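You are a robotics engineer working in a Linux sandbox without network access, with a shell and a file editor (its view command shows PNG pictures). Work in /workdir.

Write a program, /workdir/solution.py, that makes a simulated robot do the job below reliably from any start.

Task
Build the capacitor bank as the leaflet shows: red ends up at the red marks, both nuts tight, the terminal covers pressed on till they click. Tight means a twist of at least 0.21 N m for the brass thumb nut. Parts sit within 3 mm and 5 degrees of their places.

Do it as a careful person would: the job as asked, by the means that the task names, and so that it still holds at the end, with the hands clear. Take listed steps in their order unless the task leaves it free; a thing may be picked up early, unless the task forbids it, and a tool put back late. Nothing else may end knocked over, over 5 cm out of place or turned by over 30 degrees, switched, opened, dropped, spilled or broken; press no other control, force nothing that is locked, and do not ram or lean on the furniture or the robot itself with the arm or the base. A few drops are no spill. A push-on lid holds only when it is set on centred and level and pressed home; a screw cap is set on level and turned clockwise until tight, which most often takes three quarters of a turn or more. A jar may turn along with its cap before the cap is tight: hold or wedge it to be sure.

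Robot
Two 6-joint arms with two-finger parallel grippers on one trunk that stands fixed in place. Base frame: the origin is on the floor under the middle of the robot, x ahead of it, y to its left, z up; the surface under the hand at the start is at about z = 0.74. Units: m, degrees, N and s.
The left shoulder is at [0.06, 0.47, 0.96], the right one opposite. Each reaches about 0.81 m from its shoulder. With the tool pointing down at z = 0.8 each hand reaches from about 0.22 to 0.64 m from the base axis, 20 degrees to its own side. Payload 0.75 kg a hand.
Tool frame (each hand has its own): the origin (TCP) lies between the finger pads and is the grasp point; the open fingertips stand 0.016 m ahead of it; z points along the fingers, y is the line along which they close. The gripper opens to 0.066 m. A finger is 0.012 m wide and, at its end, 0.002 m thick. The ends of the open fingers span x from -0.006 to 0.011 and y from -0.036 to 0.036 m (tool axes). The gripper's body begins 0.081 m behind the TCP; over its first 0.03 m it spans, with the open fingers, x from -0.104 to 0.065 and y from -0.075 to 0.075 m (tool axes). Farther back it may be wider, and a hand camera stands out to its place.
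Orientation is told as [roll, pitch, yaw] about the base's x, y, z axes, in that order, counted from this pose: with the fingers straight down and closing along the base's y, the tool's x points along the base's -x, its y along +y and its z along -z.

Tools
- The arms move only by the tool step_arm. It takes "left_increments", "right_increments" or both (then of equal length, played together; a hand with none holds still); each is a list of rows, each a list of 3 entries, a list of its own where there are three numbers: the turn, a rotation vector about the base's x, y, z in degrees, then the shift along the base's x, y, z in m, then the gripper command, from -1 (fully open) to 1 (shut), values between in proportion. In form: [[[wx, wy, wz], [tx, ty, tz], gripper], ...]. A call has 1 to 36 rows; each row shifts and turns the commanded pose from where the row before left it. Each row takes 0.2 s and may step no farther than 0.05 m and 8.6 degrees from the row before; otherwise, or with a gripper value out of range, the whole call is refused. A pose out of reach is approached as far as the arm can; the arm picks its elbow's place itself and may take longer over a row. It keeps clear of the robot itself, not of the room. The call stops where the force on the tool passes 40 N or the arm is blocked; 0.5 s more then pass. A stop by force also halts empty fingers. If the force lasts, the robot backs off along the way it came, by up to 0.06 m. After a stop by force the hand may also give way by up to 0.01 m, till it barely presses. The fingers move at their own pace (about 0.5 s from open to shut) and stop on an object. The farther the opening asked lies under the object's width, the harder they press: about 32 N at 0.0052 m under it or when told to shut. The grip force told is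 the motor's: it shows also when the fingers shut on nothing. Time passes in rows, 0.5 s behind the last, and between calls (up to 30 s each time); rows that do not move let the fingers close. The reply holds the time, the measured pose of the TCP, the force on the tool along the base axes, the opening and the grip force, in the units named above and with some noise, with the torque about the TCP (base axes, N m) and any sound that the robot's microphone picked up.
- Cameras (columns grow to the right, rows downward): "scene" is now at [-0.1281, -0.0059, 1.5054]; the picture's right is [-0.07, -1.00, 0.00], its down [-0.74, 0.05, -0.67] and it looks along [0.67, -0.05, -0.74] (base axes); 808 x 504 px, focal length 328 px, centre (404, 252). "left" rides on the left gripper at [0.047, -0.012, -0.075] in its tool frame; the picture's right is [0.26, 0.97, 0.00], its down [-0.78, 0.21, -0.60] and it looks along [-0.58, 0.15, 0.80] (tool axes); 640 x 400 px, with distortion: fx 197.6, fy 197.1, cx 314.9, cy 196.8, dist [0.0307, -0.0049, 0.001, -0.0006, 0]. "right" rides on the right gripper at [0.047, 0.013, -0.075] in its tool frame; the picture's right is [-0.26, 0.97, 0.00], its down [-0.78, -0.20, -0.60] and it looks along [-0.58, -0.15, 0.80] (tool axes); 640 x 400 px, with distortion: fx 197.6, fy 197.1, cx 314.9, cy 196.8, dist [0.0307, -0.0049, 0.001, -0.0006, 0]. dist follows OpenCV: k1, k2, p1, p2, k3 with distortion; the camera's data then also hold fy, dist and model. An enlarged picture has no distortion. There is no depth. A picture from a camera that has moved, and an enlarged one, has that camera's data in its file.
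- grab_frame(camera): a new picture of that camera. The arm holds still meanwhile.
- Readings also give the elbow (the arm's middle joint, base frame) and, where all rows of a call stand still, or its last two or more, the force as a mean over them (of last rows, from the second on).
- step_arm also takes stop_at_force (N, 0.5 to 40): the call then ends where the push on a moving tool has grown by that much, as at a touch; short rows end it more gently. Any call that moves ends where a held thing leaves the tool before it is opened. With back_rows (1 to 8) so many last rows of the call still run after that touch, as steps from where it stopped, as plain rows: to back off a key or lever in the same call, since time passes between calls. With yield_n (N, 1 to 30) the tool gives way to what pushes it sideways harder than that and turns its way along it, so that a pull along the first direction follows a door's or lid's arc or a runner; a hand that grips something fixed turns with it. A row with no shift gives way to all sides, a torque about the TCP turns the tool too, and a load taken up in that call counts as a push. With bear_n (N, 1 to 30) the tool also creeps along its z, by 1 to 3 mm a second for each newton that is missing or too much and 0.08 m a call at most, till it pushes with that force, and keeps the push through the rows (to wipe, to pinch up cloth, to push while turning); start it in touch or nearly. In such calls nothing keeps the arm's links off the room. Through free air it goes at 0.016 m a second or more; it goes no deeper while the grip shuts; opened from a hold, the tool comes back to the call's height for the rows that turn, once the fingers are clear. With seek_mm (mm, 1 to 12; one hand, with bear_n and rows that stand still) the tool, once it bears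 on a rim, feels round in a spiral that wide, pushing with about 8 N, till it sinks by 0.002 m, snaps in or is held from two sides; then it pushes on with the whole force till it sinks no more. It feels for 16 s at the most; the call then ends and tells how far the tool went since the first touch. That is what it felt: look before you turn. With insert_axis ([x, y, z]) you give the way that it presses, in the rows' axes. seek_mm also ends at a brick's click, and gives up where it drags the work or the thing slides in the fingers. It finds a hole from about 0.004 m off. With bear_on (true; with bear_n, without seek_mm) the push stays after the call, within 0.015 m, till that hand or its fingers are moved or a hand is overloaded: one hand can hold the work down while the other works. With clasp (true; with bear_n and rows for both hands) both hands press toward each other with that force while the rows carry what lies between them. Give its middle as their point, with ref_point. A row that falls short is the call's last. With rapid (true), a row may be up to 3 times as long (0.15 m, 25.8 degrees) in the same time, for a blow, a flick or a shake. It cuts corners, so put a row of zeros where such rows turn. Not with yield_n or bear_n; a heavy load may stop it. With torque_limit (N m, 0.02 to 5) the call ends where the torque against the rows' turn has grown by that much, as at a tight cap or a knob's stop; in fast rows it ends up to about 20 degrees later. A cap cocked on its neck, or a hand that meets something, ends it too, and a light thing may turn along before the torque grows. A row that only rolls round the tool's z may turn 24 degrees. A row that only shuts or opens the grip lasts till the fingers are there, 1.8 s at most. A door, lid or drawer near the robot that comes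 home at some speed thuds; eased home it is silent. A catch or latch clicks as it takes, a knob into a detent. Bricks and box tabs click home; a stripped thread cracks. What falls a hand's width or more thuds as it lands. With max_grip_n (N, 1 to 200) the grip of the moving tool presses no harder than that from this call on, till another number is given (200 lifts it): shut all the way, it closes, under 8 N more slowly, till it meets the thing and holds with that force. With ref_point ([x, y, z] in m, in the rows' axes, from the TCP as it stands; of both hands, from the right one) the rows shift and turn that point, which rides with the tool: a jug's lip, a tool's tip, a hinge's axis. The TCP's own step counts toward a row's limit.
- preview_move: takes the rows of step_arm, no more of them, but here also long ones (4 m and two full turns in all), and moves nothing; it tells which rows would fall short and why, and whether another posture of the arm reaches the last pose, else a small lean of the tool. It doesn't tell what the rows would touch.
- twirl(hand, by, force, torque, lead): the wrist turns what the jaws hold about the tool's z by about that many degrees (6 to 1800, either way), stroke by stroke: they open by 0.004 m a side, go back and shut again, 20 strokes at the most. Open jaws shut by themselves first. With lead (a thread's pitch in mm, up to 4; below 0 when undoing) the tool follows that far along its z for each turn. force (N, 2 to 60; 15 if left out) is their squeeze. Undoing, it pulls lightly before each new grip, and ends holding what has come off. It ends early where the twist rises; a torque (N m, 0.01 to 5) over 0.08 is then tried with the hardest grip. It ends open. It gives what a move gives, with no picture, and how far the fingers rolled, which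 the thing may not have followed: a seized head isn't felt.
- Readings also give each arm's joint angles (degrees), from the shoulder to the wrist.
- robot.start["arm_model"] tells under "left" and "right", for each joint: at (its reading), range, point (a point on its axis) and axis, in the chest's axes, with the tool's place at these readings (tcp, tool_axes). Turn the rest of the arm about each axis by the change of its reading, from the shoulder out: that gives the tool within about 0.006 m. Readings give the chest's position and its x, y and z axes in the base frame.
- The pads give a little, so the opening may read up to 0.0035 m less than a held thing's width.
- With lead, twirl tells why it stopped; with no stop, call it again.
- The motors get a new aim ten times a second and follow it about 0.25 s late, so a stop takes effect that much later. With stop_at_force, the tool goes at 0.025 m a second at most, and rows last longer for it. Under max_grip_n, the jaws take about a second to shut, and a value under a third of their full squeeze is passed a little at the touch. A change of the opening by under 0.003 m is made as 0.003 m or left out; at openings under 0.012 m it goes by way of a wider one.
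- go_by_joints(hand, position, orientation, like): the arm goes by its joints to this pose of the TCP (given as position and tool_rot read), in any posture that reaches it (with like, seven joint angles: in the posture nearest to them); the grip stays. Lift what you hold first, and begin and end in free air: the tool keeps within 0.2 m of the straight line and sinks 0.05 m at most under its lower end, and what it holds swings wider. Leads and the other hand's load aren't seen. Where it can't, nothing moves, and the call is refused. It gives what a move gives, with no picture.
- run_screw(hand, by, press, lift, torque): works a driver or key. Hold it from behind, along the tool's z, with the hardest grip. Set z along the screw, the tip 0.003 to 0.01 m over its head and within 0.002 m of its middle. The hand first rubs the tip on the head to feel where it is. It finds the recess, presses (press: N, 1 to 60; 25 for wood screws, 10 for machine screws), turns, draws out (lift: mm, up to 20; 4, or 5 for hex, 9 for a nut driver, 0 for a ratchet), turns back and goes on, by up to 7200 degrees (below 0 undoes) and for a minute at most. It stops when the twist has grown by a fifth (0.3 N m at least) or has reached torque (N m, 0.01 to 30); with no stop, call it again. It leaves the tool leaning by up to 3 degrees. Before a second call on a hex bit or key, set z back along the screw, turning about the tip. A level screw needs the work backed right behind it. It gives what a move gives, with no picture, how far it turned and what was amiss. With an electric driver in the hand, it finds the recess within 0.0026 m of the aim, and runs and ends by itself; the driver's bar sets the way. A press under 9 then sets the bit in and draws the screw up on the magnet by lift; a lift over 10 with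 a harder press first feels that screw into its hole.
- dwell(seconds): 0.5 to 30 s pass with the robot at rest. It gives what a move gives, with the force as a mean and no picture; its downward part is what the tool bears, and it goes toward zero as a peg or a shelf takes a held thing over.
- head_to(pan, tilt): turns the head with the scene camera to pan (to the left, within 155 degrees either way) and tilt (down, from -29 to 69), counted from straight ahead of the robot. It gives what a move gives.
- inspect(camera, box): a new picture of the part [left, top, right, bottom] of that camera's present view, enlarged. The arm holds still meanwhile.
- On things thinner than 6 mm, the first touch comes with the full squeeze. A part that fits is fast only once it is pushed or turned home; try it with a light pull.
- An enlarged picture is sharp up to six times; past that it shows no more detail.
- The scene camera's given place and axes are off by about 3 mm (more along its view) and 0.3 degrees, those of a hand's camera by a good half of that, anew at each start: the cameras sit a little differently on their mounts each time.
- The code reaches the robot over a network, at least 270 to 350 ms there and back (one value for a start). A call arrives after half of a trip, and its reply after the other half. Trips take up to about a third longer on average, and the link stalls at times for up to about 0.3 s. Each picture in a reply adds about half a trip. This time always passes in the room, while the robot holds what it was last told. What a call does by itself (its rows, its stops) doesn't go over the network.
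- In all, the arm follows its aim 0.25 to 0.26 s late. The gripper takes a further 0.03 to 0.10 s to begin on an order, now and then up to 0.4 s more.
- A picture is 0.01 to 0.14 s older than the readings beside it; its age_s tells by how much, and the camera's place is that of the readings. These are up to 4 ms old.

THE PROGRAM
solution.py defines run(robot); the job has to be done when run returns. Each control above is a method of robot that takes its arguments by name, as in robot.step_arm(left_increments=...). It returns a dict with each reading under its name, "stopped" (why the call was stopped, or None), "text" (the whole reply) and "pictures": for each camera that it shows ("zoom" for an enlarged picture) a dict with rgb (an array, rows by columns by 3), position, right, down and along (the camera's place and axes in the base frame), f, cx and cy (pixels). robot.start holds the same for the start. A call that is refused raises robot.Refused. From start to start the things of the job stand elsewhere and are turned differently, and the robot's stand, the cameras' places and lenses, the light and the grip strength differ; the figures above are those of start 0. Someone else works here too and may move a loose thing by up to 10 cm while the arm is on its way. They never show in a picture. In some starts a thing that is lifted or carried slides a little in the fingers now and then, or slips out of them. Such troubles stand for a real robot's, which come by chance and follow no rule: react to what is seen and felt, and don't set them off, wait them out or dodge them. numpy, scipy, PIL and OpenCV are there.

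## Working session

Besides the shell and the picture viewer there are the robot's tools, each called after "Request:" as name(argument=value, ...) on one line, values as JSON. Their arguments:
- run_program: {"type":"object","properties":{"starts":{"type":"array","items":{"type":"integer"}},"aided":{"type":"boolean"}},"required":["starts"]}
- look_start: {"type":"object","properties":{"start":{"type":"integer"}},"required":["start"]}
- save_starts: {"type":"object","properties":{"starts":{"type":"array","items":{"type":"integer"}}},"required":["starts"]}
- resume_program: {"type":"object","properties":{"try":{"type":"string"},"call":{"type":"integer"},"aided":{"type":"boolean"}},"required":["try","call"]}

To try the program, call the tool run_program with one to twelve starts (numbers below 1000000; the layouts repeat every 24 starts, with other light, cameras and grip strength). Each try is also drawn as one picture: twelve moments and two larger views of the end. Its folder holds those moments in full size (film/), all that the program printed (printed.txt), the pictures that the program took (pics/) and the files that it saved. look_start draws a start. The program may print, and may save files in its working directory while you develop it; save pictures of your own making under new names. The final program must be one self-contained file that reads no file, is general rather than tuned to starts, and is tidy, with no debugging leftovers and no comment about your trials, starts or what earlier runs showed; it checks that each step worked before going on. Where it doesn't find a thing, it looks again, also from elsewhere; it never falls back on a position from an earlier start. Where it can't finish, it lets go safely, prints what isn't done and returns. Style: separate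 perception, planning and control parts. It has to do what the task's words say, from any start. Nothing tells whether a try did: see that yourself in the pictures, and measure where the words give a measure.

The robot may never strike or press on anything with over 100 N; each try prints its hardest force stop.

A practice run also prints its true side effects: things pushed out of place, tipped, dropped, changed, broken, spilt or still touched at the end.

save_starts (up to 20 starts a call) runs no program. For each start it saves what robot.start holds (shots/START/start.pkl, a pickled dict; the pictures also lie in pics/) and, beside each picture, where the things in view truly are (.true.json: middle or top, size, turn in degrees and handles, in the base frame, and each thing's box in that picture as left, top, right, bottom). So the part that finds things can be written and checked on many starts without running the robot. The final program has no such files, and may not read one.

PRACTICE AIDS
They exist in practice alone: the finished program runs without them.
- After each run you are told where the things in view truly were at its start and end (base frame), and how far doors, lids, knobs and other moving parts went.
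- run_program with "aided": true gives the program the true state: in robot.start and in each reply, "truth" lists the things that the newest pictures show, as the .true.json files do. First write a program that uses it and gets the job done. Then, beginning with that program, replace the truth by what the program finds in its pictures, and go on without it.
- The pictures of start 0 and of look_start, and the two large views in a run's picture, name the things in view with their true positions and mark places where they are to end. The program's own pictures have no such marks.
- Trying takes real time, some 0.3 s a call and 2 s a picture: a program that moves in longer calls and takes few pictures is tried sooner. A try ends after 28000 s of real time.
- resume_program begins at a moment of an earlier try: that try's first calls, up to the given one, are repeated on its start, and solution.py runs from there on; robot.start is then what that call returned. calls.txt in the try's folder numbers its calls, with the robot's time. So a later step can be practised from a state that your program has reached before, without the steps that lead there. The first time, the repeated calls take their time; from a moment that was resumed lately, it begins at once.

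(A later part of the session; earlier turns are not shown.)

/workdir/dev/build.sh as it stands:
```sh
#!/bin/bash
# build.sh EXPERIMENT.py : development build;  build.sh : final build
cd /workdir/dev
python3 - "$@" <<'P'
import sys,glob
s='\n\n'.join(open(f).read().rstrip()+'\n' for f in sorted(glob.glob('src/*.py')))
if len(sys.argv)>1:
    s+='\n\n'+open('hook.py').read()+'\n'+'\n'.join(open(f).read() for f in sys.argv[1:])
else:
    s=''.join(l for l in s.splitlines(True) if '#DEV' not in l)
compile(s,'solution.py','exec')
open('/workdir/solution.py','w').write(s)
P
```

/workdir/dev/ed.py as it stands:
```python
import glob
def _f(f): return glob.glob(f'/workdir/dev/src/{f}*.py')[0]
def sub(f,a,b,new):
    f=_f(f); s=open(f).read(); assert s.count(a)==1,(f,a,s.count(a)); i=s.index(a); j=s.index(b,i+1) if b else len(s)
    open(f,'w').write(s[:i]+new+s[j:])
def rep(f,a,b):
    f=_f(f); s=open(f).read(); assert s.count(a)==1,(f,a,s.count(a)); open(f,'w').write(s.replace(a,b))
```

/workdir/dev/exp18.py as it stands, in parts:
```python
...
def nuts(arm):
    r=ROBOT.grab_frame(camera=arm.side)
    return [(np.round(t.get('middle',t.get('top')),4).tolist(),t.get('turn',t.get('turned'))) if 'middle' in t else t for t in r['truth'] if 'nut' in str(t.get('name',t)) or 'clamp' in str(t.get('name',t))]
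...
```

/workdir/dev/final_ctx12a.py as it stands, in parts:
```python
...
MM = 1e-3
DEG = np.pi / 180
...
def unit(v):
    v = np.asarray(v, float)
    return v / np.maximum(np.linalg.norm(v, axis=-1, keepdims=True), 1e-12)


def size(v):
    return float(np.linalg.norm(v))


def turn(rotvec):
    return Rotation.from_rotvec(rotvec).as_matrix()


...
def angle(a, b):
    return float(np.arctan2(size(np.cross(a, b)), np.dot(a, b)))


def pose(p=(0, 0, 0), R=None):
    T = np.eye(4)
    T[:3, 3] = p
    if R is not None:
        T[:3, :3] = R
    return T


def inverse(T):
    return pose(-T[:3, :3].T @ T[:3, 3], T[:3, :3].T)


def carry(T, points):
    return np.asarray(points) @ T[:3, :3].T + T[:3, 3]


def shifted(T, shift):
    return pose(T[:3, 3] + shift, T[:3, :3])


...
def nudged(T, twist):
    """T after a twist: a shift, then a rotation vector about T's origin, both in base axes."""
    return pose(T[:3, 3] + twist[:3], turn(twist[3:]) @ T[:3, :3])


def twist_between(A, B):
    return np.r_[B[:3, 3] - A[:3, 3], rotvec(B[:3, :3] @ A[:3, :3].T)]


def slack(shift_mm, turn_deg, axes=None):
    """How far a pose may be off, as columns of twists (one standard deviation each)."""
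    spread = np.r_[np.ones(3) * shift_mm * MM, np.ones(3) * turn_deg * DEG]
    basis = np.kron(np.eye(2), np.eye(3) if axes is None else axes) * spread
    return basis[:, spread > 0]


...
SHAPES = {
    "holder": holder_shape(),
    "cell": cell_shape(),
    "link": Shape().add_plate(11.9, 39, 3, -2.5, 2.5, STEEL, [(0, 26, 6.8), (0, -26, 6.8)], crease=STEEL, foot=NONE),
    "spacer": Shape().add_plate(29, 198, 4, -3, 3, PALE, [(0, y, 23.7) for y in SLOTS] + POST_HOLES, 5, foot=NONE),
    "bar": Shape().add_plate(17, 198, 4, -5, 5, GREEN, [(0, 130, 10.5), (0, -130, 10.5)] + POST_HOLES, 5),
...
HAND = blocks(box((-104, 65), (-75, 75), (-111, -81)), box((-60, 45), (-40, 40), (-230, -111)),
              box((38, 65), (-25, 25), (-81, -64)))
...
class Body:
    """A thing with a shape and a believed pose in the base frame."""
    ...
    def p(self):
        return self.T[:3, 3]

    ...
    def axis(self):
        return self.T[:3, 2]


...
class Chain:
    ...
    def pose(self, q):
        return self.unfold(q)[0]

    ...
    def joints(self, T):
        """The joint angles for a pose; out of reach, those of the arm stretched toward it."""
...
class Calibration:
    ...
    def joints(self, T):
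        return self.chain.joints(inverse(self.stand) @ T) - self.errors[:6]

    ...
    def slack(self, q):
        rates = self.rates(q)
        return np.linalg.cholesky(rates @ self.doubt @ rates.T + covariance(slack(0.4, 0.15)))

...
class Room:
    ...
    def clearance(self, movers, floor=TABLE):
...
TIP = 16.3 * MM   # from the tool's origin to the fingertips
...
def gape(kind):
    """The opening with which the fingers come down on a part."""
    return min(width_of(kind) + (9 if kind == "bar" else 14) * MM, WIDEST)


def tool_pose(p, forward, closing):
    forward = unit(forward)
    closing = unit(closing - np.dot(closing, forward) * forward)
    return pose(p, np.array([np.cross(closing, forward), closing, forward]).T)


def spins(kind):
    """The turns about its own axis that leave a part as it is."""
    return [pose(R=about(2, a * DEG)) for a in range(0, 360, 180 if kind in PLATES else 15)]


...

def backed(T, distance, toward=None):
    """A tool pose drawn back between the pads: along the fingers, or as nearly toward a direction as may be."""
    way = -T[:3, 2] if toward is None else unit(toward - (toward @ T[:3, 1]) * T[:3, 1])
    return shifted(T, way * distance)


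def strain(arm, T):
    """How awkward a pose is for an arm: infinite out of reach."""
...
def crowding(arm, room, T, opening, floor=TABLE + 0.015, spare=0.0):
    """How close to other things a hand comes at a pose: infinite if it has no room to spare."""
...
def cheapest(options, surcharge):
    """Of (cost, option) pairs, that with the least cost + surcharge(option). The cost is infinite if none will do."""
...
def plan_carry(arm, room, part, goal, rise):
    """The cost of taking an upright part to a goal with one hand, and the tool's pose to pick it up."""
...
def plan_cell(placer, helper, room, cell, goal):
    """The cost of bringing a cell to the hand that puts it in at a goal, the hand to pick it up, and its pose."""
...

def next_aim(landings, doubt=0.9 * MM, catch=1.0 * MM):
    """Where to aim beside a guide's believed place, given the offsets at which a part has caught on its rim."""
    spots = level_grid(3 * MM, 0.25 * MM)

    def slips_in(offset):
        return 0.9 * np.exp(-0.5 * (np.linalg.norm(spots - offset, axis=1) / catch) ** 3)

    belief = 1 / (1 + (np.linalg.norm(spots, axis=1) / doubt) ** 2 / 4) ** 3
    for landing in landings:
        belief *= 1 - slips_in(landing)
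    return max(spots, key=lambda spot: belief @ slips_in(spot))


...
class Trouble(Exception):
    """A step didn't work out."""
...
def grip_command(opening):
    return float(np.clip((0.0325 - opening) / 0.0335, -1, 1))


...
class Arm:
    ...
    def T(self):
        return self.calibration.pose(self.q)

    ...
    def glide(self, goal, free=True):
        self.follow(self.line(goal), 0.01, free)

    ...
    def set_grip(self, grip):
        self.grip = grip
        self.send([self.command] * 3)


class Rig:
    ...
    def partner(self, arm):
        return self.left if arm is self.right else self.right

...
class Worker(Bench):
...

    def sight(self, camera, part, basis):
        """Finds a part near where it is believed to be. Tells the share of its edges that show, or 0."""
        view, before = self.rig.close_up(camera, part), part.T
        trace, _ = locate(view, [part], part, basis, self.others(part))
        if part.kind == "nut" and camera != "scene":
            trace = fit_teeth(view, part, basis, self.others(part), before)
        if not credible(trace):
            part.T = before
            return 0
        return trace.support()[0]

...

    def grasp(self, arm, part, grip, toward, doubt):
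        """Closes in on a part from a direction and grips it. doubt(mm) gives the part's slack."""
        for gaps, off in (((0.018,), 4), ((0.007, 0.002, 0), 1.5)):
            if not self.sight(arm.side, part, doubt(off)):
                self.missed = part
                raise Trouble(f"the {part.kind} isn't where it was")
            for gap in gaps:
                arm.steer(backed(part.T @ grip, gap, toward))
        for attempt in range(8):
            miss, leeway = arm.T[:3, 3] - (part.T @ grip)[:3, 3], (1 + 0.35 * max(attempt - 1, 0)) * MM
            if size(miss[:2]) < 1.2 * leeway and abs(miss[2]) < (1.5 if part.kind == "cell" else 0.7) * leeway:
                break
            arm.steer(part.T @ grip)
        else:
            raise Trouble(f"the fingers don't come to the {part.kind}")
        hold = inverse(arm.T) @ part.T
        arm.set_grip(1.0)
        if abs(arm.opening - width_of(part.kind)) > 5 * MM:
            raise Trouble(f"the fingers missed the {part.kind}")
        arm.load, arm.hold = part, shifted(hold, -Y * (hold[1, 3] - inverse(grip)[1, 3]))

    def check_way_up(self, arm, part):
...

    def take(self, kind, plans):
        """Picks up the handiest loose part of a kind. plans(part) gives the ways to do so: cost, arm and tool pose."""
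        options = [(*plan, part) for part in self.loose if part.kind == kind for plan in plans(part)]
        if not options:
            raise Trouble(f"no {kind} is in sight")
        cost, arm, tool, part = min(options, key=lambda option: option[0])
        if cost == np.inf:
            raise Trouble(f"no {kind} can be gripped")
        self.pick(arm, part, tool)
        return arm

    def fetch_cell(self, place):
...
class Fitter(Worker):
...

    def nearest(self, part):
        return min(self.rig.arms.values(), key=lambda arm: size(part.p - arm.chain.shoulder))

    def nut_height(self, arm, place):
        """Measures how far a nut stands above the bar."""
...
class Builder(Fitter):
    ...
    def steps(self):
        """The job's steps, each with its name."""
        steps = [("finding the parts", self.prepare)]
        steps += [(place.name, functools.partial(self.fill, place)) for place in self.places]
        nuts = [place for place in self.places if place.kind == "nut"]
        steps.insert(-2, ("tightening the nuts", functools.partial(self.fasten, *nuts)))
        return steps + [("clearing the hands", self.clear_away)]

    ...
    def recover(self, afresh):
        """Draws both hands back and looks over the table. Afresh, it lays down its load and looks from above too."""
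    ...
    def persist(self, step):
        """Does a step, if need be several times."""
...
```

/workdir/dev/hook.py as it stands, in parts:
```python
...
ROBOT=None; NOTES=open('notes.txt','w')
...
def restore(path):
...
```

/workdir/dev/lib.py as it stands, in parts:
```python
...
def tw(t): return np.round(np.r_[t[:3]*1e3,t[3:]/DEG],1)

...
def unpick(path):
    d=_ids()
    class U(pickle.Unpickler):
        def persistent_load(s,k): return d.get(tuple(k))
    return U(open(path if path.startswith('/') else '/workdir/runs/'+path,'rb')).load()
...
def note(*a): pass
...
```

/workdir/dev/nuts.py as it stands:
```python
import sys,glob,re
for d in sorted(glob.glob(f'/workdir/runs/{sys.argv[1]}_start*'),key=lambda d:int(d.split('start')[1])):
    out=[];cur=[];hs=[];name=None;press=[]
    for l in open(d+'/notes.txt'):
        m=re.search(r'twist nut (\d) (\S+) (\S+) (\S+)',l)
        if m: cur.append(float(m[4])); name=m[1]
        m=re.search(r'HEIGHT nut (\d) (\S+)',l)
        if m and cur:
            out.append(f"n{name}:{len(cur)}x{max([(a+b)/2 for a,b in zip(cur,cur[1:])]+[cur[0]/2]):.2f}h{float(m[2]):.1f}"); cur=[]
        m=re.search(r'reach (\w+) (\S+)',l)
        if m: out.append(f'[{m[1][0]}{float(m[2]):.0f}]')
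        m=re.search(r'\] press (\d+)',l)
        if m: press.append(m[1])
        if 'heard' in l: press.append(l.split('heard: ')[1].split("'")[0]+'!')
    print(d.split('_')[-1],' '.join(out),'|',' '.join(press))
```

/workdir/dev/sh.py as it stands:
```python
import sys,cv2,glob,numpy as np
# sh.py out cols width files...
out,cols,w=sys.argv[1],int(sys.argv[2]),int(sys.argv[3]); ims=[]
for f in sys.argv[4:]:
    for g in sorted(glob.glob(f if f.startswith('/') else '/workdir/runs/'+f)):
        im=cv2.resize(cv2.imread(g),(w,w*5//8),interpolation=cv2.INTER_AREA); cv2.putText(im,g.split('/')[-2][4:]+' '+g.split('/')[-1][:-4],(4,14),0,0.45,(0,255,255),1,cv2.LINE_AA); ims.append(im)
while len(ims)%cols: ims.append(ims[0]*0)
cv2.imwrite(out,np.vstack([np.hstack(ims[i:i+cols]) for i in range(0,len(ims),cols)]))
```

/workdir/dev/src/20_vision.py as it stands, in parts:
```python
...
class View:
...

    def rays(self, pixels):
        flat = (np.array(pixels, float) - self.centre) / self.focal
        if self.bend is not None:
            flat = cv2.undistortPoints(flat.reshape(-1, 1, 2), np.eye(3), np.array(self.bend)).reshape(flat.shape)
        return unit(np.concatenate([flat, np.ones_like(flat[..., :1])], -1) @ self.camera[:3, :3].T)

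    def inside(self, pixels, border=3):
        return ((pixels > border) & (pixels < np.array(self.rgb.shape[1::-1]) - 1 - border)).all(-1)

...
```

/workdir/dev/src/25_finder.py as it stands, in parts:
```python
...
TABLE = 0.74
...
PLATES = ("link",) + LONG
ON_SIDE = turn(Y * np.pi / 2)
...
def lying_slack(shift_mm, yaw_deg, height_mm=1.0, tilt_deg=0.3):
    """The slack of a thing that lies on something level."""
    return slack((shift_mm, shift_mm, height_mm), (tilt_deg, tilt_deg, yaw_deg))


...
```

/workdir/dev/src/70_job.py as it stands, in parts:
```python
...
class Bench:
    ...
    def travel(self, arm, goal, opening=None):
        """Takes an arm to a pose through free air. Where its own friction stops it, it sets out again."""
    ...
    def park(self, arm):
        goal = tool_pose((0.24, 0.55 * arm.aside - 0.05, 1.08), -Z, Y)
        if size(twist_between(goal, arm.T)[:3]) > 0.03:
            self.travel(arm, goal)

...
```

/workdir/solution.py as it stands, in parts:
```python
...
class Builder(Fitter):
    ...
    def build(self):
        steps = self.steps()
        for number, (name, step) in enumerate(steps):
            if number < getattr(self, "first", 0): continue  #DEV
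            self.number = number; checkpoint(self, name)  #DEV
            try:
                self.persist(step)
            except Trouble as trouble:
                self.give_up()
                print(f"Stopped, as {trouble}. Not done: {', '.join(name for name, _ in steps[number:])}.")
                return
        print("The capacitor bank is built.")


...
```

```bash
cd /workdir/dev; PYTHONPATH=. python3 - <<'P'
from ed import *
rep('50','''def backed(T, distance, toward=None):''','''def grips_from_afar(part):
    """Flat grips by the very fingertips, on the top of a standing part or on an end of a lying one."""
    low, high = (bound[2] for bound in part.shape.bounds)
    across = np.cross(part.axis, Z)
    if size(across) > 0.5:
        heights, closings = (0.6 * low, 0.6 * high), unit([across, -across])
    else:
        heights, closings = [high - 5 * MM if part.axis[2] > 0 else low + 5 * MM], [T[:3, 0] for T in spins(part.kind)]
    for height, closing, lean in itertools.product(heights, closings, np.arange(-60, 61, 5) * DEG):
        yield tool_pose(carry(part.T, Z * height), turn(closing * lean) @ -Z, closing) @ pose(Z * (5 * MM - TIP))


def backed(T, distance, toward=None):''')
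rep('50','''def next_aim(''','''def plan_drawing(arm, room, part):
    """The tool's pose to pinch a part at arm's length, and the shift that brings it nearer. None for what can't be."""
    def cramped(T):
        return crowding(arm, room, T, gape(part.kind), TABLE + 4 * MM)

    def blocked(shift):
        gap = min(room.clearance([Body(part.shape, shifted(part.T, share * shift))], 0) for share in (0.5, 1))
        return cramped(shifted(tool, shift)) + 0.02 / gap if gap > 0.004 else np.inf

    _, tool = cheapest([(strain(arm, T), T) for T in grips_from_afar(part)], cramped)
    if tool is None:
        return None, None
    shifts = [turn(Z * yaw * DEG) @ unit((arm.chain.shoulder - part.p) * (1, 1, 0)) * length
              for yaw in (0, -25, 25, -50, 50) for length in (0.1, 0.06)]
    return tool, cheapest([(strain(arm, shifted(tool, shift)) - 20 * size(shift), shift) for shift in shifts], blocked)[1]


def next_aim(''')
rep('77','''    def nearest(self, part):
        return min(self.rig.arms.values(), key=lambda arm: size(part.p - arm.chain.shoulder))

''','')
rep('75','''    def sight(self, camera, part, basis):''','''    def nearest(self, part):
        return min(self.rig.arms.values(), key=lambda arm: size(part.p - arm.chain.shoulder))

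    def sight(self, camera, part, basis):''')
rep('75','''    def grasp(self, arm, part, grip, toward, doubt):
        """Closes in on a part from a direction and grips it. doubt(mm) gives the part's slack."""
''','''    def close_in(self, arm, part, grip, toward, doubt):
        """Brings the open fingers to a grip on a part from a direction. doubt(mm) gives the part's slack."""
''')
rep('75','''(1.5 if part.kind == "cell" else 0.7) * leeway:
                break
''','''(1.5 if part.kind == "cell" else 0.7) * leeway:
                return
''')
rep('75','''        else:
            raise Trouble(f"the fingers don't come to the {part.kind}")
        hold = inverse(arm.T) @ part.T
''','''        raise Trouble(f"the fingers don't come to the {part.kind}")

    def grasp(self, arm, part, grip, toward, doubt):
        """Closes in on a part and grips it."""
        self.close_in(arm, part, grip, toward, doubt)
        hold = inverse(arm.T) @ part.T
''')
rep('75','''    def take(self, kind, plans):''','''    def draw_near(self, part):
        """Pinches a part that lies too far off for a proper grip, and sets it down nearer."""
        arm = self.nearest(part)
        tool, shift = plan_drawing(arm, self.room(without=part), part)
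        if shift is None:
            return
        self.park(self.rig.partner(arm))
        self.travel(arm, backed(tool, 0.045, Z), gape(part.kind))
        self.close_in(arm, part, inverse(part.T) @ tool, Z, lambda off: lying_slack(off, off, 0.15, 0.2))
        start = arm.T
        arm.set_grip(1.0)
        for way in (Z * 0.01, shift + Z * 0.01, shift + Z * 0.003, shift):
            arm.glide(shifted(start, way), free=way[2] > 0.005)
            note("  draw", arm.opening * 1e3, arm.force, tw(twist_between(shifted(start, way), arm.T)), arm.q / DEG)  #DEV
        part.T = shifted(part.T, shift)
        arm.set_grip(grip_command(gape(part.kind)))
        arm.glide(backed(arm.T, 0.045, Z))

    def take(self, kind, plans):''')
rep('75','''        if cost == np.inf:
            raise Trouble(f"no {kind} can be gripped")
''','''        if cost == np.inf:
            if kind not in PLATES and size(part.p - self.nearest(part).chain.shoulder) > 0.68:
                self.draw_near(part)
            raise Trouble(f"no {kind} can be gripped")
''')
P
cat > /tmp/far.py <<'P'
exec(open('/workdir/dev/lib.py').read())
n,B=unpick('042_start41/state_625.pkl')
def test(part,arm,normal):
    room=B.room(without=part); t=time.time()
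    c=normal(arm,room,part)
    tool,shift=plan_drawing(arm,room,part)
    s=f'{part.kind} {part.p[:2].round(2)} r={size((part.p-arm.chain.shoulder)[:2]):.3f} normal {c:.1f}'
    if tool is not None:
        s+=f' | lean {angle(tool[:3,2],-Z)/DEG:.0f} q {(arm.calibration.joints(tool)/DEG).round()} low {(min(carry(tool,HAND.probes)[:,2])-TABLE)*1e3:.0f} shift {None if shift is None else shift.round(2)}'
    print(s,f'{time.time()-t:.1f}s',flush=True)
for kind,pl in (('white terminal','white terminal'),('nut','nut 1'),('black cover','black cover')):
    part=next(p for p in B.loose if p.kind==kind); place=next(p for p in B.places if p.name==pl); T=part.T
    for x in (0.74,0.76,0.78,0.80,0.82):
        part.T=pose((x,-0.411,T[2,3]),T[:3,:3]); test(part,B.rig.right,lambda a,r,p:plan_carry(a,r,p,B.holder.T@place.T,0.03)[0])
    part.T=T
for yaw in (0,-25,45,70):
  for x in (0.70,0.74,0.78):
    part=Body(SHAPES['cell'],pose((x,0.17,0.763),turn(Z*yaw*DEG)@ON_SIDE),'cell')
    print(yaw,end=' '); test(part,B.rig.left,lambda a,r,p:plan_cell(B.rig.right,B.rig.left,r,p,B.holder.T@B.places[3].T)[0])
P
python3 /tmp/far.py
```

```text
white terminal [ 0.74 -0.41] r=0.683 normal 3.8 | lean 35 q [  3.  59.  55.  12.  34. -21.] low 52 shift [-0.06 -0.08  0.  ] 0.2s
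white terminal [ 0.76 -0.41] r=0.703 normal inf | lean 50 q [ -2.  63.  55.  56.  30. -76.] low 27 shift [-0.06 -0.08  0.  ] 0.1s
white terminal [ 0.78 -0.41] r=0.723 normal inf | lean 50 q [  2.  64.  53.  35.  18. -44.] low 27 shift [-0.06 -0.08  0.  ] 0.1s
white terminal [ 0.8  -0.41] r=0.742 normal inf | lean 55 q [  2.  68.  47.  46.  16. -54.] low 18 shift [-0.06 -0.08  0.  ] 0.1s
white terminal [ 0.82 -0.41] r=0.762 normal inf 0.1s
nut [ 0.74 -0.41] r=0.683 normal 4.0 | lean 40 q [ -1.  63.  54.  36.  34. -57.] low 24 shift [-0.09  0.03  0.  ] 0.2s
nut [ 0.76 -0.41] r=0.703 normal 16.1 | lean 45 q [  2.  63.  57.  28.  20. -38.] low 15 shift [-0.06 -0.08  0.  ] 0.1s
nut [ 0.78 -0.41] r=0.723 normal inf | lean 50 q [  2.  67.  52.  38.  17. -47.] low 7 shift [-0.06 -0.08  0.  ] 0.1s
nut [ 0.8  -0.41] r=0.742 normal inf 0.1s
nut [ 0.82 -0.41] r=0.762 normal inf 0.1s
black cover [ 0.74 -0.41] r=0.683 normal 3.4 | lean 40 q [ -1.  62.  54.  36.  35. -57.] low 32 shift [-0.06 -0.08  0.  ] 0.2s
black cover [ 0.76 -0.41] r=0.703 normal 17.4 | lean 45 q [  2.  62.  57.  28.  20. -37.] low 23 shift [-0.06 -0.08  0.  ] 0.2s
black cover [ 0.78 -0.41] r=0.723 normal inf | lean 50 q [  2.  65.  52.  37.  18. -46.] low 14 shift [-0.06 -0.08  0.  ] 0.1s
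black cover [ 0.8  -0.41] r=0.742 normal inf | lean 55 q [  2.  70.  46.  47.  16. -56.] low 6 shift [-0.06 -0.08  0.  ] 0.1s
black cover [ 0.82 -0.41] r=0.762 normal inf 0.1s
0 cell [0.7  0.17] r=0.707 normal 6.2 | lean 40 q [-32.  58.  60.  37.  30. -63.] low 39 shift [-0.1  0.   0. ] 0.1s
0 cell [0.74 0.17] r=0.743 normal 10.2 | lean 50 q [-32.  64.  53.  53.  26. -76.] low 22 shift [-0.1 -0.   0. ] 0.1s
0 cell [0.78 0.17] r=0.780 normal inf 0.1s
-25 cell [0.7  0.17] r=0.707 normal 6.8 | lean 30 q [-25.  58.  55.  -3.  33.  -3.] low 56 shift [-0.03  0.1   0.  ] 0.1s
-25 cell [0.74 0.17] r=0.743 normal 13.1 | lean 40 q [-23.  62.  52.  -5.  23.   1.] low 39 shift [-0.02  0.06  0.  ] 0.2s
-25 cell [0.78 0.17] r=0.780 normal inf | lean 50 q [-22.  69.  44. -10.  14.   7.] low 22 shift None 0.1s
45 cell [0.7  0.17] r=0.707 normal 10.1 0.1s
45 cell [0.74 0.17] r=0.743 normal inf 0.1s
45 cell [0.78 0.17] r=0.780 normal inf 0.1s
70 cell [0.7  0.17] r=0.707 normal 11.0 0.1s
70 cell [0.74 0.17] r=0.743 normal inf 0.1s
70 cell [0.78 0.17] r=0.780 normal inf 0.1s
```

```bash
cd /workdir/dev; PYTHONPATH=. python3 - <<'P'
from ed import *
sub('50','def plan_drawing(','def next_aim(','''def plan_drawing(arm, room, part):
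    """A grip by which to pinch a part at arm's length, and a nearer pose for that part. None if there is none."""
    def cramped(T):
        return strain(arm, T) + crowding(arm, room, T, gape(part.kind), TABLE + 4 * MM)

    def blocked(twist):
        poses = [nudged(part.T, share * twist) for share in (0.3, 0.6, 1)]
        free = room.clearance([Body(part.shape, T) for T in poses], 0) > 0.006
        return max(cramped(T @ grip) for T in poses) if free else np.inf

    _, tool = cheapest([(strain(arm, T), T) for T in grips_from_afar(part)], cramped)
    if tool is None:
        return None, None
    grip, back = inverse(part.T) @ tool, unit((arm.chain.shoulder - part.p) * (1, 1, 0))
    twists = [(2 * short + (inward + abs(spin)) / 30,
               np.r_[turn(Z * arm.aside * inward * DEG) @ back * (0.1 - 0.035 * short), Z * spin * DEG])
              for short, inward, spin in itertools.product((0, 1), (0, 25, 50), (0, -15, 15, -30, 30))]
    _, twist = cheapest(twists, blocked)
    return (None, None) if twist is None else (grip, nudged(part.T, twist))


''')
sub('75','    def draw_near(','    def take(','''    def draw_near(self, part):
        """Pinches a part that lies too far off for a proper grip, and sets it down nearer."""
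        arm = self.nearest(part)
        grip, goal = plan_drawing(arm, self.room(without=part), part)
        if goal is None:
            return
        self.park(self.rig.partner(arm))
        self.travel(arm, backed(part.T @ grip, 0.045, Z), gape(part.kind))
        twist = twist_between(part.T, goal)
        self.close_in(arm, part, grip, Z, lambda off: lying_slack(off, off, 0.15, 0.2))
        grip = inverse(part.T) @ arm.T
        arm.set_grip(1.0)
        for share, lift in ((0, 0.01), (0.5, 0.01), (1, 0.01), (1, 0.004), (1, 0)):
            arm.glide(shifted(nudged(part.T, share * twist), Z * lift) @ grip, free=lift > 0)
            note("  draw", arm.opening * 1e3, arm.force, tw(twist_between(shifted(nudged(part.T, share * twist), Z * lift) @ grip, arm.T)), arm.q / DEG)  #DEV
        part.T = nudged(part.T, twist)
        arm.set_grip(grip_command(gape(part.kind)))
        arm.glide(backed(arm.T, 0.045, Z))

''')
P
grep -n "def plan_drawing" -B3 -A26 src/50_grips.py | tail -8
python3 - <<'P'
s=open('/tmp/far.py').read()
s=s.replace("tool,shift=plan_drawing(arm,room,part)","grip,goal=plan_drawing(arm,room,part); tool=None if grip is None else part.T@grip")
s=s.replace("shift {None if shift is None else shift.round(2)}","move {tw(twist_between(part.T,goal)).round()} q {(arm.calibration.joints(goal@grip)/DEG).round()}")
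open('/tmp/far.py','w').write(s)
P
python3 /tmp/far.py | grep lean
```

```text
333-
334-
335-def next_aim(landings, doubt=0.9 * MM, catch=1.0 * MM):
336-    """Where to aim beside a guide's believed place, given the offsets at which a part has caught on its rim."""
337-    spots = level_grid(3 * MM, 0.25 * MM)
338-
339-    def slips_in(offset):
340-        return 0.9 * np.exp(-0.5 * (np.linalg.norm(spots - offset, axis=1) / catch) ** 3)
white terminal [ 0.74 -0.41] r=0.683 normal 3.8 | lean 35 q [  3.  59.  55.  12.  34. -21.] low 52 move [-100.   -9.    0.    0.   -0.   15.] q [ -1.  43.  88.  44.  26. -69.] 0.3s
white terminal [ 0.76 -0.41] r=0.703 normal inf | lean 50 q [ -2.  63.  55.  56.  30. -76.] low 27 move [-100.   -8.    0.    0.   -0.   15.] q [  -7.   50.   82.   74.   40. -112.] 0.2s
white terminal [ 0.78 -0.41] r=0.723 normal inf | lean 50 q [  2.  64.  53.  35.  18. -44.] low 27 move [-100.   -8.    0.    0.   -0.   30.] q [  -7.   53.   76.   70.   41. -106.] 0.2s
white terminal [ 0.8  -0.41] r=0.742 normal inf | lean 55 q [  2.  68.  47.  46.  16. -54.] low 18 move [-100.   -8.    0.    0.   -0.   30.] q [  -8.   57.   70.   76.   43. -110.] 0.2s
black cover [ 0.8  -0.41] r=0.742 normal inf | lean 55 q [  2.  70.  46.  47.  16. -56.] low 6 move [-94.  35.   0.  -0.   0.  30.] q [  -3.   59.   69.   79.   39. -110.] 0.3s
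0 cell [0.7  0.17] r=0.707 normal 6.2 | lean 40 q [-32.  58.  60.  37.  30. -63.] low 39 move [-90.  42.   0.   0.   0.  15.] q [ -38.   46.   85.   56.   34. -100.] 0.2s
0 cell [0.74 0.17] r=0.743 normal 10.2 | lean 50 q [-32.  64.  53.  53.  26. -76.] low 22 move [-92.  40.   0.   0.   0.  15.] q [ -38.   52.   79.   71.   36. -112.] 0.2s
-25 cell [0.7  0.17] r=0.707 normal 6.8 | lean 30 q [-25.  58.  55.  -3.  33.  -3.] low 56 move [-90.  42.   0.   0.   0.  30.] q [-33.  44.  85.  33.  29. -68.] 0.2s
-25 cell [0.74 0.17] r=0.743 normal 13.1 | lean 40 q [-23.  62.  52.  -5.  23.   1.] low 39 move [-92.  40.   0.   0.   0. -30.] q [-14.  49.  80. -59.  27.  84.] 0.3s
-25 cell [0.78 0.17] r=0.780 normal inf | lean 50 q [-22.  69.  44. -10.  14.   7.] low 22 move [-60.  25.   0.   0.   0. -30.] q [-12.  62.  59. -66.  33.  87.] 0.4s
```

```bash
cd /workdir/dev; cat > exp43.py <<'P'
def job(robot):
    B=restore('/workdir/runs/042_start41/state_628.pkl')
    name,step=B.steps()[B.number]
    B.recover(False)
    B.persist(step); note('===== END',f't={ROBOT.t:.0f} real={time.time()-ROBOT.t0:.0f}')
P
./build.sh exp43.py
```

```text
(no output)
```

Request:
resume_program(try="042_start41", call=628)

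```text
start 41: the program ran to its end; ended at 1221 s after 81 calls; force stops 0; side effects: none; picture: runs/043_start41/film.png
truly, at the start (base frame, m): capacitor cell middle [0.325, 0.231, 0.763], turned 75.0 degrees; capacitor cell middle [0.471, 0.228, 0.792], turned 74.0 degrees; capacitor cell middle [0.624, 0.161, 0.763], turned -41.0 degrees; capacitor cell middle [0.395, 0.152, 0.792], turned 102.0 degrees; capacitor cell middle [0.547, 0.152, 0.792], turned -64.0 degrees; capacitor cell middle [0.547, 0.228, 0.792], turned 130.0 degrees; link bar middle [0.343, -0.107, 0.756], turned -5.0 degrees; link bar middle [0.338, -0.159, 0.756], turned -8.0 degrees; link bar middle [0.333, -0.211, 0.756], turned -6.0 degrees; link bar middle [0.328, -0.262, 0.756], turned -4.0 degrees; link bar middle [0.323, -0.314, 0.756], turned -7.0 degrees; cell spacer middle [0.569, -0.143, 0.759], turned -90.0 degrees; clamp bar middle [0.646, -0.143, 0.761], turned -90.0 degrees; red terminal middle [0.589, -0.44, 0.756], turned 24.0 degrees; white terminal middle [0.719, -0.422, 0.756], turned 178.0 degrees; red terminal cover middle [0.443, -0.372, 0.751], turned 46.0 degrees
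truly, at the end (base frame, m): capacitor cell middle [0.471, -0.155, 0.799], turned 150.0 degrees; capacitor cell middle [0.471, 0.001, 0.799], turned -121.0 degrees; capacitor cell middle [0.471, -0.26, 0.799], turned 120.0 degrees; capacitor cell middle [0.471, -0.207, 0.799], turned 7.0 degrees; capacitor cell middle [0.471, -0.051, 0.799], turned 39.0 degrees; capacitor cell middle [0.471, -0.104, 0.799], turned 173.0 degrees; link bar middle [0.471, -0.025, 0.756], turned 90.0 degrees; link bar middle [0.472, -0.077, 0.841], turned 90.0 degrees; link bar middle [0.471, -0.13, 0.756], turned 90.0 degrees; link bar middle [0.471, -0.181, 0.841], turned 90.0 degrees; link bar middle [0.472, -0.234, 0.756], turned 90.0 degrees; cell spacer middle [0.471, -0.13, 0.821], turned -90.0 degrees; clamp bar middle [0.646, -0.143, 0.761], turned -90.0 degrees; red terminal middle [0.472, 0.001, 0.855], turned 45.0 degrees; white terminal middle [0.471, -0.261, 0.855], turned -129.0 degrees; red terminal cover middle [0.443, -0.372, 0.751], turned 46.0 degrees
```

```bash
cd /workdir/runs/043_start41; cut -c1-170 notes.txt | grep -v "still\|travel" | head -60; cd ../../dev; python3 sh.py /tmp/a.jpg 3 520 '043_start41/o06[45]*_sight.jpg' '043_start41/o066*_sight.jpg'
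```

```text
[643]   tracked 4 [  0.91 239.09] [-0. -0.  0.  0.  0. -0.] [ 474.61 -128.06  754.02]
[643] white terminal [0.94] 1 [ 0.81 -0.41  0.74]
[643] take inf left [ 0.81 -0.41  0.74]
[645] sight right white terminal 0.91 289 [ 0.5 -0.5  0.7 -0.2  0.2 -0.9] sd [0.  0.  0.  0.1 0.1 3.7]
[646]   down 0.018 [ 0.2 -1.2 -1.   0.4 -1.   0.3]
[647] sight right white terminal 0.88 269 [-0.4  0.3  0.3  0.  -0.1  0. ] sd [0.1 0.  0.  0.1 0.1 1.5]
[648]   down 0.007 [-0.8 -0.7 -1.4  0.4  0.4  0.4]
[649]   down 0.002 [-1.6 -0.5 -5.1  0.3  0.5  0.5]
[650]   down 0 [ 0.6 -0.5 -0.5  0.1 -0.5  0.3]
[652]   draw 6.1000000000000005 [ 11.2  -1.3 -11.2] [-1.9  0.8 -6.7  0.2  0.5  0.1] [  2.03  68.9   44.83  40.63  17.1  -48.33]
[653]   draw 6.3 [ 20.6   0.3 -12.3] [-1.2  0.9 -3.6 -0.2  0.3  0. ] [ -0.45  58.51  66.29  81.64  19.59 -96.4 ]
[654]   draw 6.3 [ 17.8   0.4 -11.3] [-0.   1.2 -1.8 -0.3  0.1 -0.1] [  -3.24   51.94   80.34   94.13   27.51 -116.72]
[655]   draw 6.3 [-15.2   1.    8.6] [-0.   0.6  0.  -0.   0.2 -0.1] [  -3.38   52.57   80.07   94.72   27.84 -117.26]
[656]   draw 6.3 [-14.5   1.   10.9] [ 2.5  0.4  4.1  0.1 -0.1 -0.2] [  -3.38   52.94   79.44   94.91   27.86 -117.36]
[658] TROUBLE no white terminal can be gripped
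[658] ===== trouble t=1151 real=43
[673]   tracked 4 [  0.91 238.34] [-0. -0.  0.  0. -0. -0.] [ 474.61 -128.06  754.02]
[673] take 1.6804612240950003 right [ 0.71 -0.42  0.74]
[675] bearings right 0.00 0 [0. 0. 0. 0. 0. 0.] sd [5.1 5.  4.5 0.9 0.8 0.8]
[675]   NO BEARINGS
[676] sight right white terminal 0.90 310 [ 1.4 -1.5 -0.4 -0.1 -0.4  1.2] sd [0.  0.  0.1 0.1 0.1 3.1]
[677]   down 0.018 [ 0.1  1.1  1.3 -1.2  0.4 -0. ]
[678] sight right white terminal 0.92 302 [ 0.2  0.2 -0.1  0.   0.3 -0.1] sd [0.  0.  0.1 0.1 0.1 1.5]
[679]   down 0.007 [ 0.2  0.3  0.7 -1.2 -0.  -0.3]
[680]   down 0.002 [ 0.1  1.1 -1.1 -0.9  0.  -0.5]
[681]   down 0 [-0.9  1.3  0.6 -1.   0.4 -0.4]
[682]   again [ 1.2  1.   2.1 -1.  -0.3 -0.5]
[683]   again [ 1.3  0.9  2.1 -1.  -0.3 -0.5]
[684]   again [-0.8  0.8  1.3 -1.1  0.3 -0.3]
[685]   again [-0.2  0.5  1.2 -1.1  0.1 -0.3]
[686] grasp white terminal 16.6 [-20.8  -0.2   3.5] [-0.4  0.4  1.1 -1.1  0.1 -0.3]
[688] sight right white terminal 0.90 238 [ 0.1 -0.  -0.1 -0.   0.4 -0. ] sd [0.  0.  0.1 0.1 0.2 0.6]
[690] bearings right 0.68 486 [-0.2  1.   0.5 -0.1  0.2 -0. ] sd [0.2 0.1 0.2 0.1 0.1 0.1]
[691] sight right white terminal 0.88 240 [-0.1 -0.1  0.3  0.5 -0.4  0. ] sd [0.  0.  0.1 0.1 0.1 0.6]
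[693] bearings right 0.70 426 [-0.2 -0.1  0.1 -0.1  0.1 -0.2] sd [0.2 0.1 0.2 0.1 0.1 0.1]
[694] sight right white terminal 0.92 240 [-0.  -0.   0.  -0.1  0.  -0. ] sd [0.  0.  0.1 0.1 0.1 0.6]
[695] aim [0. 0. 0.]
[696]   line 0.006500000000000001 [ 0.8 -0.3  1.2] [-0.1  1.2  0.4]
[697]   line 0.006500000000000001 [-0.3  0.4 -0.4] [0.  1.5 0.4]
[698]   sink 3.0 [0. 0.] [-0.5  0.1  4.  -0.   1.7  0.5]
[699]   sink 3.0 [0. 0.] [-0.1  0.3  0.5  0.6  0.2  0.1]
[700]   sink 3.0 [0. 0.] [ 1.3 -0.6  0.5  0.5 -0.4  0.3]
[701]   tracked 1.7 [  0.92 252.76] [ 0. -0.  0. -0. -0.  0.] [ 474.62 -128.11  754.02]
[702] bearings right 0.71 372 [-0.1 -0.2 -0.1 -0.1 -0.  -0.1] sd [0.2 0.  0.2 0.1 0.1 0.1]
[703] sight right white terminal 0.87 240 [-0.1 -0.1  0.2  0.2 -0.2  0. ] sd [0.  0.  0.1 0.1 0.1 0.6]
[703] held at [ 0.8 -0.9  0.4  0.6 -0.5  0.4] landing [-0.51  0.1   0.  ]
[707]   tracked 1.7 [  0.92 274.98] [ 0.  -0.1  0.  -0.   0.  -0. ] [ 474.62 -128.11  754.02]
[708] bearings right 0.75 537 [ 0.5  0.2 -0.  -0.1  0.2 -0.1] sd [0.2 0.1 0.2 0.1 0.1 0.1]
[709] sight right white terminal 0.88 311 [-0.2 -0.3  0.1 -0.6  0.1  0. ] sd [0.  0.  0.1 0.1 0.1 1.5]
[709] seated at [ 0.01 -1.06 -0.05] 0.3
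[709] ===== END t=1218 real=129
```

View /workdir/runs/043_start41/film.png

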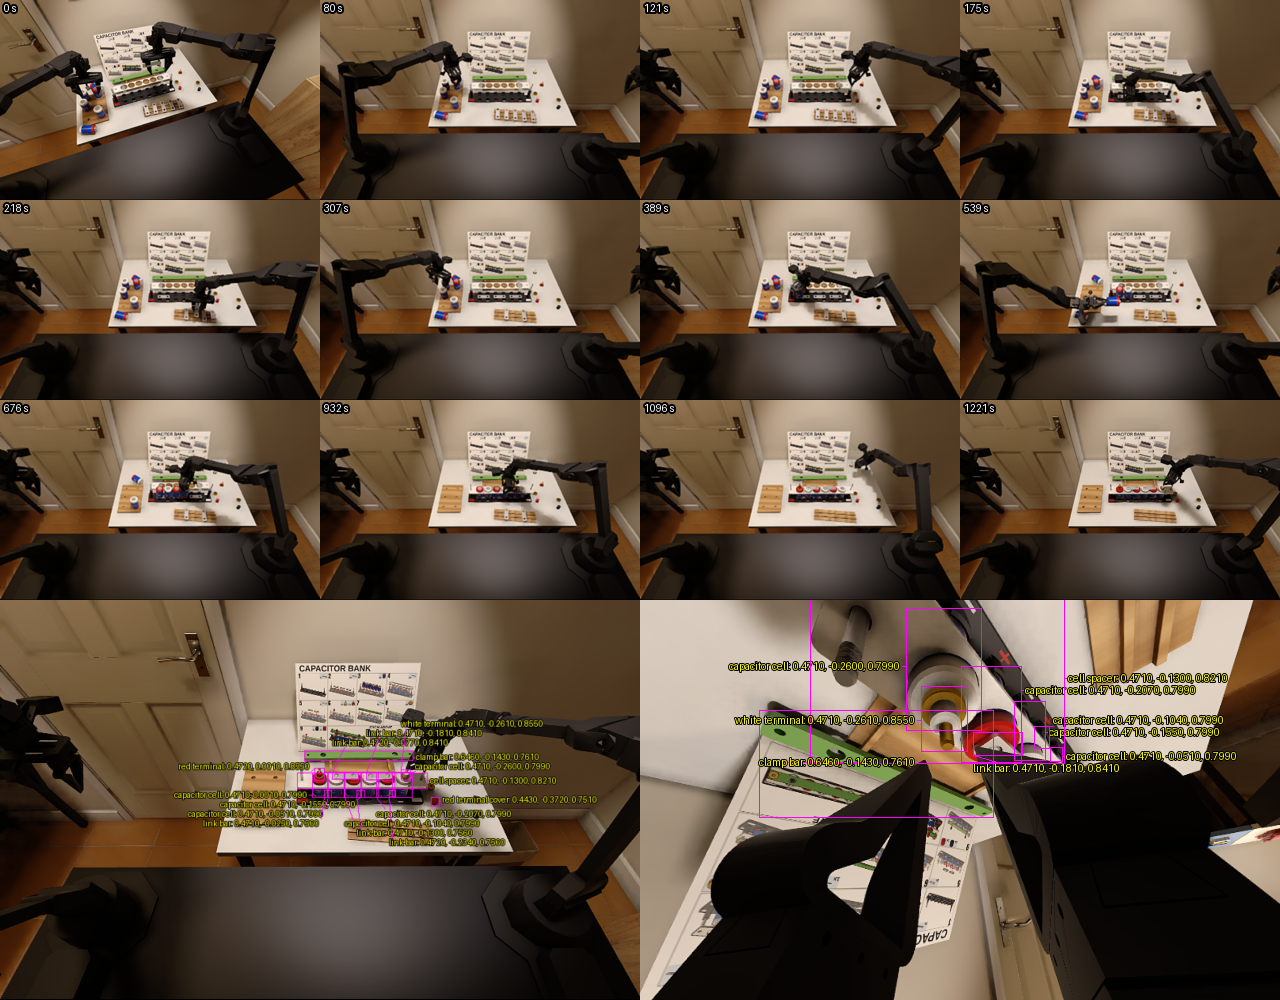

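```bash
cd /workdir/dev; python3 nuts.py 042 2>&1 | cut -c1-220 | head -70; for d in ../runs/042_*; do echo $d snaps: $(grep -c "snap" $d/notes.txt) thuds: $(grep -ci "thud\|crack" $d/notes.txt) troubles: $(grep -c TROUBLE $d/notes.txt); done
```

```text
start41  | 
start42 [r0] [l5] n2:15x0.11h0.8 n2:18x0.19h-0.1 n2:2x0.25h-0.1 n1:15x0.13h1.3 n1:7x0.20h0.8 n2:4x0.45h-0.1 n1:11x0.44h0.8 | snap! 6 6 10 snap! 14
start43 [r0] [l6] n2:15x0.11h0.6 n2:5x0.21h0.6 n1:15x0.11h1.3 n1:13x0.26h1.0 n2:9x0.43h0.4 n1:9x0.42h0.6 | 6 snap! 10 6 10 snap! 14
start46 [r0] [l4] n2:15x0.09h1.2 n2:15x0.13h0.2 n2:6x0.23h0.2 n1:18x0.15h1.3 n1:13x0.24h1.1 n2:3x0.30h-0.2 n2:4x0.27h-0.3 n2:5x0.30h-0.1 n2:5x0.22h-0.1 n2:4x0.35h-0.1 n1:11x0.35h0.8 n1:5x0.32h0.8 n1:5x0.35h0.7 n1:6x0.31h
start49 [r0] [l6] n2:15x0.11h1.2 n2:15x0.14h-0.0 n2:3x0.23h0.3 n1:15x0.13h1.3 n1:15x0.12h0.7 n1:7x0.22h0.6 n2:5x0.32h0.2 n2:5x0.31h0.3 n2:6x0.39h0.3 n1:10x0.36h0.3 n1:5x0.42h0.2 | snap! 6 snap! 6
start50 [r0] [l6] n2:15x0.12h1.6 n2:15x0.10h0.8 n2:15x0.21h0.1 n1:15x0.11h1.0 n1:6x0.21h0.6 n2:9x0.46h0.1 n1:11x0.42h0.7 | snap! 6 snap! 6
start51 [r0] [l4] n2:16x0.16h0.4 n2:2x0.29h0.5 n1:15x0.08h1.1 n1:9x0.13h0.9 n1:2x0.22h0.7 n2:5x0.40h0.8 n2:5x0.35h0.8 n2:4x0.43h0.9 n1:9x0.43h0.6 | snap! 6 6 snap! 10
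start53 [r0] [l0] n2:15x0.09h1.3 n2:15x0.10h0.7 n2:11x0.21h0.4 n1:15x0.13h1.5 n1:6x0.21h0.8 n2:9x0.43h0.2 n1:11x0.41h0.9 n1:4x0.46h0.8 | 6 snap! 10 6 10 snap! 14
../runs/042_start41 snaps: 0 thuds: 0 troubles: 6
../runs/042_start42 snaps: 2 thuds: 0 troubles: 0
../runs/042_start43 snaps: 2 thuds: 0 troubles: 0
../runs/042_start46 snaps: 2 thuds: 0 troubles: 0
../runs/042_start49 snaps: 2 thuds: 0 troubles: 0
../runs/042_start50 snaps: 2 thuds: 0 troubles: 0
../runs/042_start51 snaps: 2 thuds: 0 troubles: 0
../runs/042_start53 snaps: 2 thuds: 0 troubles: 0
```

```bash
cd /workdir/dev; PYTHONPATH=. python3 - <<'P'
from ed import *
rep('80','''        print("The capacitor bank is built.")
''','''        twists = " and ".join(f"{max(place.twists):.2f}" for place in self.places if place.kind == "nut")
        print(f"The capacitor bank is built. Both covers clicked, and the wrist felt {twists} N m at the nuts.")
''')
P
./build.sh; cd ..; awk 'length>120{print FILENAME": "FNR}' solution.py; grep -nE "note\(|case\(|overlay|checkpoint|DEV|tw\(|open\(|pickle|truth" solution.py; grep -nE "#" solution.py | grep -v "====" | cut -c1-150 | head -70; python3 - <<'P'
import ast,builtins,collections,symtable
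src=open('solution.py').read(); t=ast.parse(src)
for f in ast.walk(t):
    if isinstance(f,ast.FunctionDef):
        st=collections.Counter();ld=collections.Counter()
        for n in ast.walk(f):
            if isinstance(n,ast.Name): (st if isinstance(n.ctx,ast.Store) else ld)[n.id]+=1
        u=[k for k in list(st)+[a.arg for a in f.args.args] if k not in ld and k not in('_','self')]
        if u: print('unused',f.name,f.lineno,u)
names=collections.Counter()
for n in ast.walk(t):
    if isinstance(n,ast.Name) and isinstance(n.ctx,ast.Load): names[n.id]+=1
    if isinstance(n,ast.Attribute) and isinstance(n.ctx,ast.Load): names[n.attr]+=1
for n in ast.walk(t):
    if isinstance(n,(ast.FunctionDef,ast.ClassDef)) and not names[n.name] and not n.name.startswith('__'): print('unused def',n.name)
T=symtable.symtable(src,'s','exec')
g={s.get_name() for s in T.get_symbols() if s.is_assigned() or s.is_imported() or s.is_namespace()}
def walk(st):
    for s in st.get_symbols():
        if s.is_global() and s.get_name() not in g and not hasattr(builtins,s.get_name()): print('undefined',s.get_name(),st.get_name())
    for c in st.get_children(): walk(c)
walk(T); print('checked',len(src.splitlines()))
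P
cp solution.py dev/final_ctx12b.py
```

```text
17:# Geometry
99:# Shapes of the parts (millimetres)
102:# The colour qualities by which an edge is told from its background.
103:PALE, DARK, RED, BLUE, GREEN, BRASS, STEEL, PLAIN = range(8)   # a plain edge shows only from close by
105:TELLING = [BLUE, RED, GREEN, BRASS, DARK, STEEL, PALE, NONE]   # of two tints that meet, the earlier tells more
281:# The holder's frame: origin on its floor, y along the row of cells toward the red end, z up.
377:# The robot's own deck in the base frame, and the leaflet on its stand as it lies from the holder.
383:# Perception: fitting shapes to pictures
430:        self.screens = []   # bodies that only hide others
431:        self.plain = 0.6    # how much a sharp edge counts if its colours are off, as they are in the hand's shade
568:BLUR = 0.4   # pixels by which all edges of a picture may lie inside or outside their true places
727:# Perception: finding the parts on the table
731:BENCH = np.array([[0.20, -0.66], [0.78, 0.40]])   # the corners of the stretch of table that is searched first
732:WIDER = BENCH + [(0, -0.02), (0.12, 0.1)]         # and of that searched for a part that has been moved or lost
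906:# Planning: the arm's kinematics and how it truly stands
968:    DRIFT = np.r_[[0] * 3, [0.06 * DEG] * 3, [0] * 6, [0.4 * MM] * 3, [0] * 3]   # in 0.1 m of travel
1019:# Planning: keeping clear of things
1093:# Planning: the leaflet's steps, and how to hold each part
1101:        self.rest = rest * MM   # how far above its place the part stops, till it is screwed or pressed down
1102:        self.leeway = 0.0 if depth else 3 * MM   # a place without guides need not be met exactly
1104:        self.twists = []   # of a nut: the most that the wrist felt in each stroke, once the nut was down
1131:TIP = 16.3 * MM   # from the tool's origin to the fingertips
1133:FINGERS_DOWN = np.diag([-1.0, 1, -1])   # the tool's axes from which the robot counts roll, pitch and yaw
1134:# By a kind's last word, in millimetres: the width gripped, the height of the pinch, the lowest height of a fingertip.
1363:    knurl, skew = PINCH["nut"][1] * MM, 8 * DEG   # the pads give enough to hold a nut so much askew
1440:# Control: moving the arms and taking pictures
1461:GIVE = np.array([0.23, 0.33, 0.15, 1.0, 1.0, 0]) * DEG   # how far each joint gives way to 1 N m
1462:JOLT = np.array([0.06, 0.1, 0.12, 0.05, 0.06, 0.1]) * DEG   # by how much each joint misses a small step
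1475:        self.load, self.hold = None, None   # the body in the hand and its pose in the tool's frame
1476:        self.trim = np.zeros((2, 6))        # what the leads lack, going backward and forward
1477:        self.adrift = True                  # whether the command is only reckoned
1636:        self.wide = dict(robot.start["pictures"])   # the last whole picture of each camera
1715:# Control: the bench as the robot knows it
1730:        self.vacated = []   # parts as they lay before they were picked up
1731:        self.missed = None   # the last part that a hand's camera didn't show where it was thought to be
1733:        self.play = 0.0   # by how many millimetres the holder may have slid since it was last seen
1905:# Control: picking up, passing on and putting in
2050:        level = (1.2, 0.6) if part.kind == "cell" else (0.15, 0.2)   # only a cell is big enough to show its own height
2261:        leeway = MM if place.kind == "link" else place.leeway   # the cradles may stop the fingers with a link just in
2336:# Control: screwing down the nuts and pressing on the covers
2340:CLEAR = 1.7 * MM          # a nut that is seen this high over the bar surely still runs free
2341:SNUG, FIRM = 0.2, 0.42    # N m at the wrist's motor, of which about 0.04 is the wrist's own friction
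2513:# Control: the job, step by step
unused def rays
checked 2615
```

```bash
cd /workdir/dev; grep -n "rays" src/*.py; PYTHONPATH=. python3 - <<'P'
from ed import *
sub('20','    def rays(','    def inside(','')
P
grep -n "def inside" -B4 -A2 src/20_vision.py; ./build.sh; cp ../solution.py final_ctx12b.py; cd ..; python3 -c "import solution; print('ok')"; rm -rf __pycache__
```

```text
src/20_vision.py:75:    def rays(self, pixels):
71-                [2 * p1 * a * b + p2 * (square + 2 * a * a), p1 * (square + 2 * b * b) + 2 * p2 * a * b], -1
72-            ) * (square < 5.0)[..., None]
73-        return np.where(local[..., 2:] > 1e-3, flat * self.focal + self.centre, -1e4)
74-
75:    def inside(self, pixels, border=3):
76-        return ((pixels > border) & (pixels < np.array(self.rgb.shape[1::-1]) - 1 - border)).all(-1)
77-
ok
```

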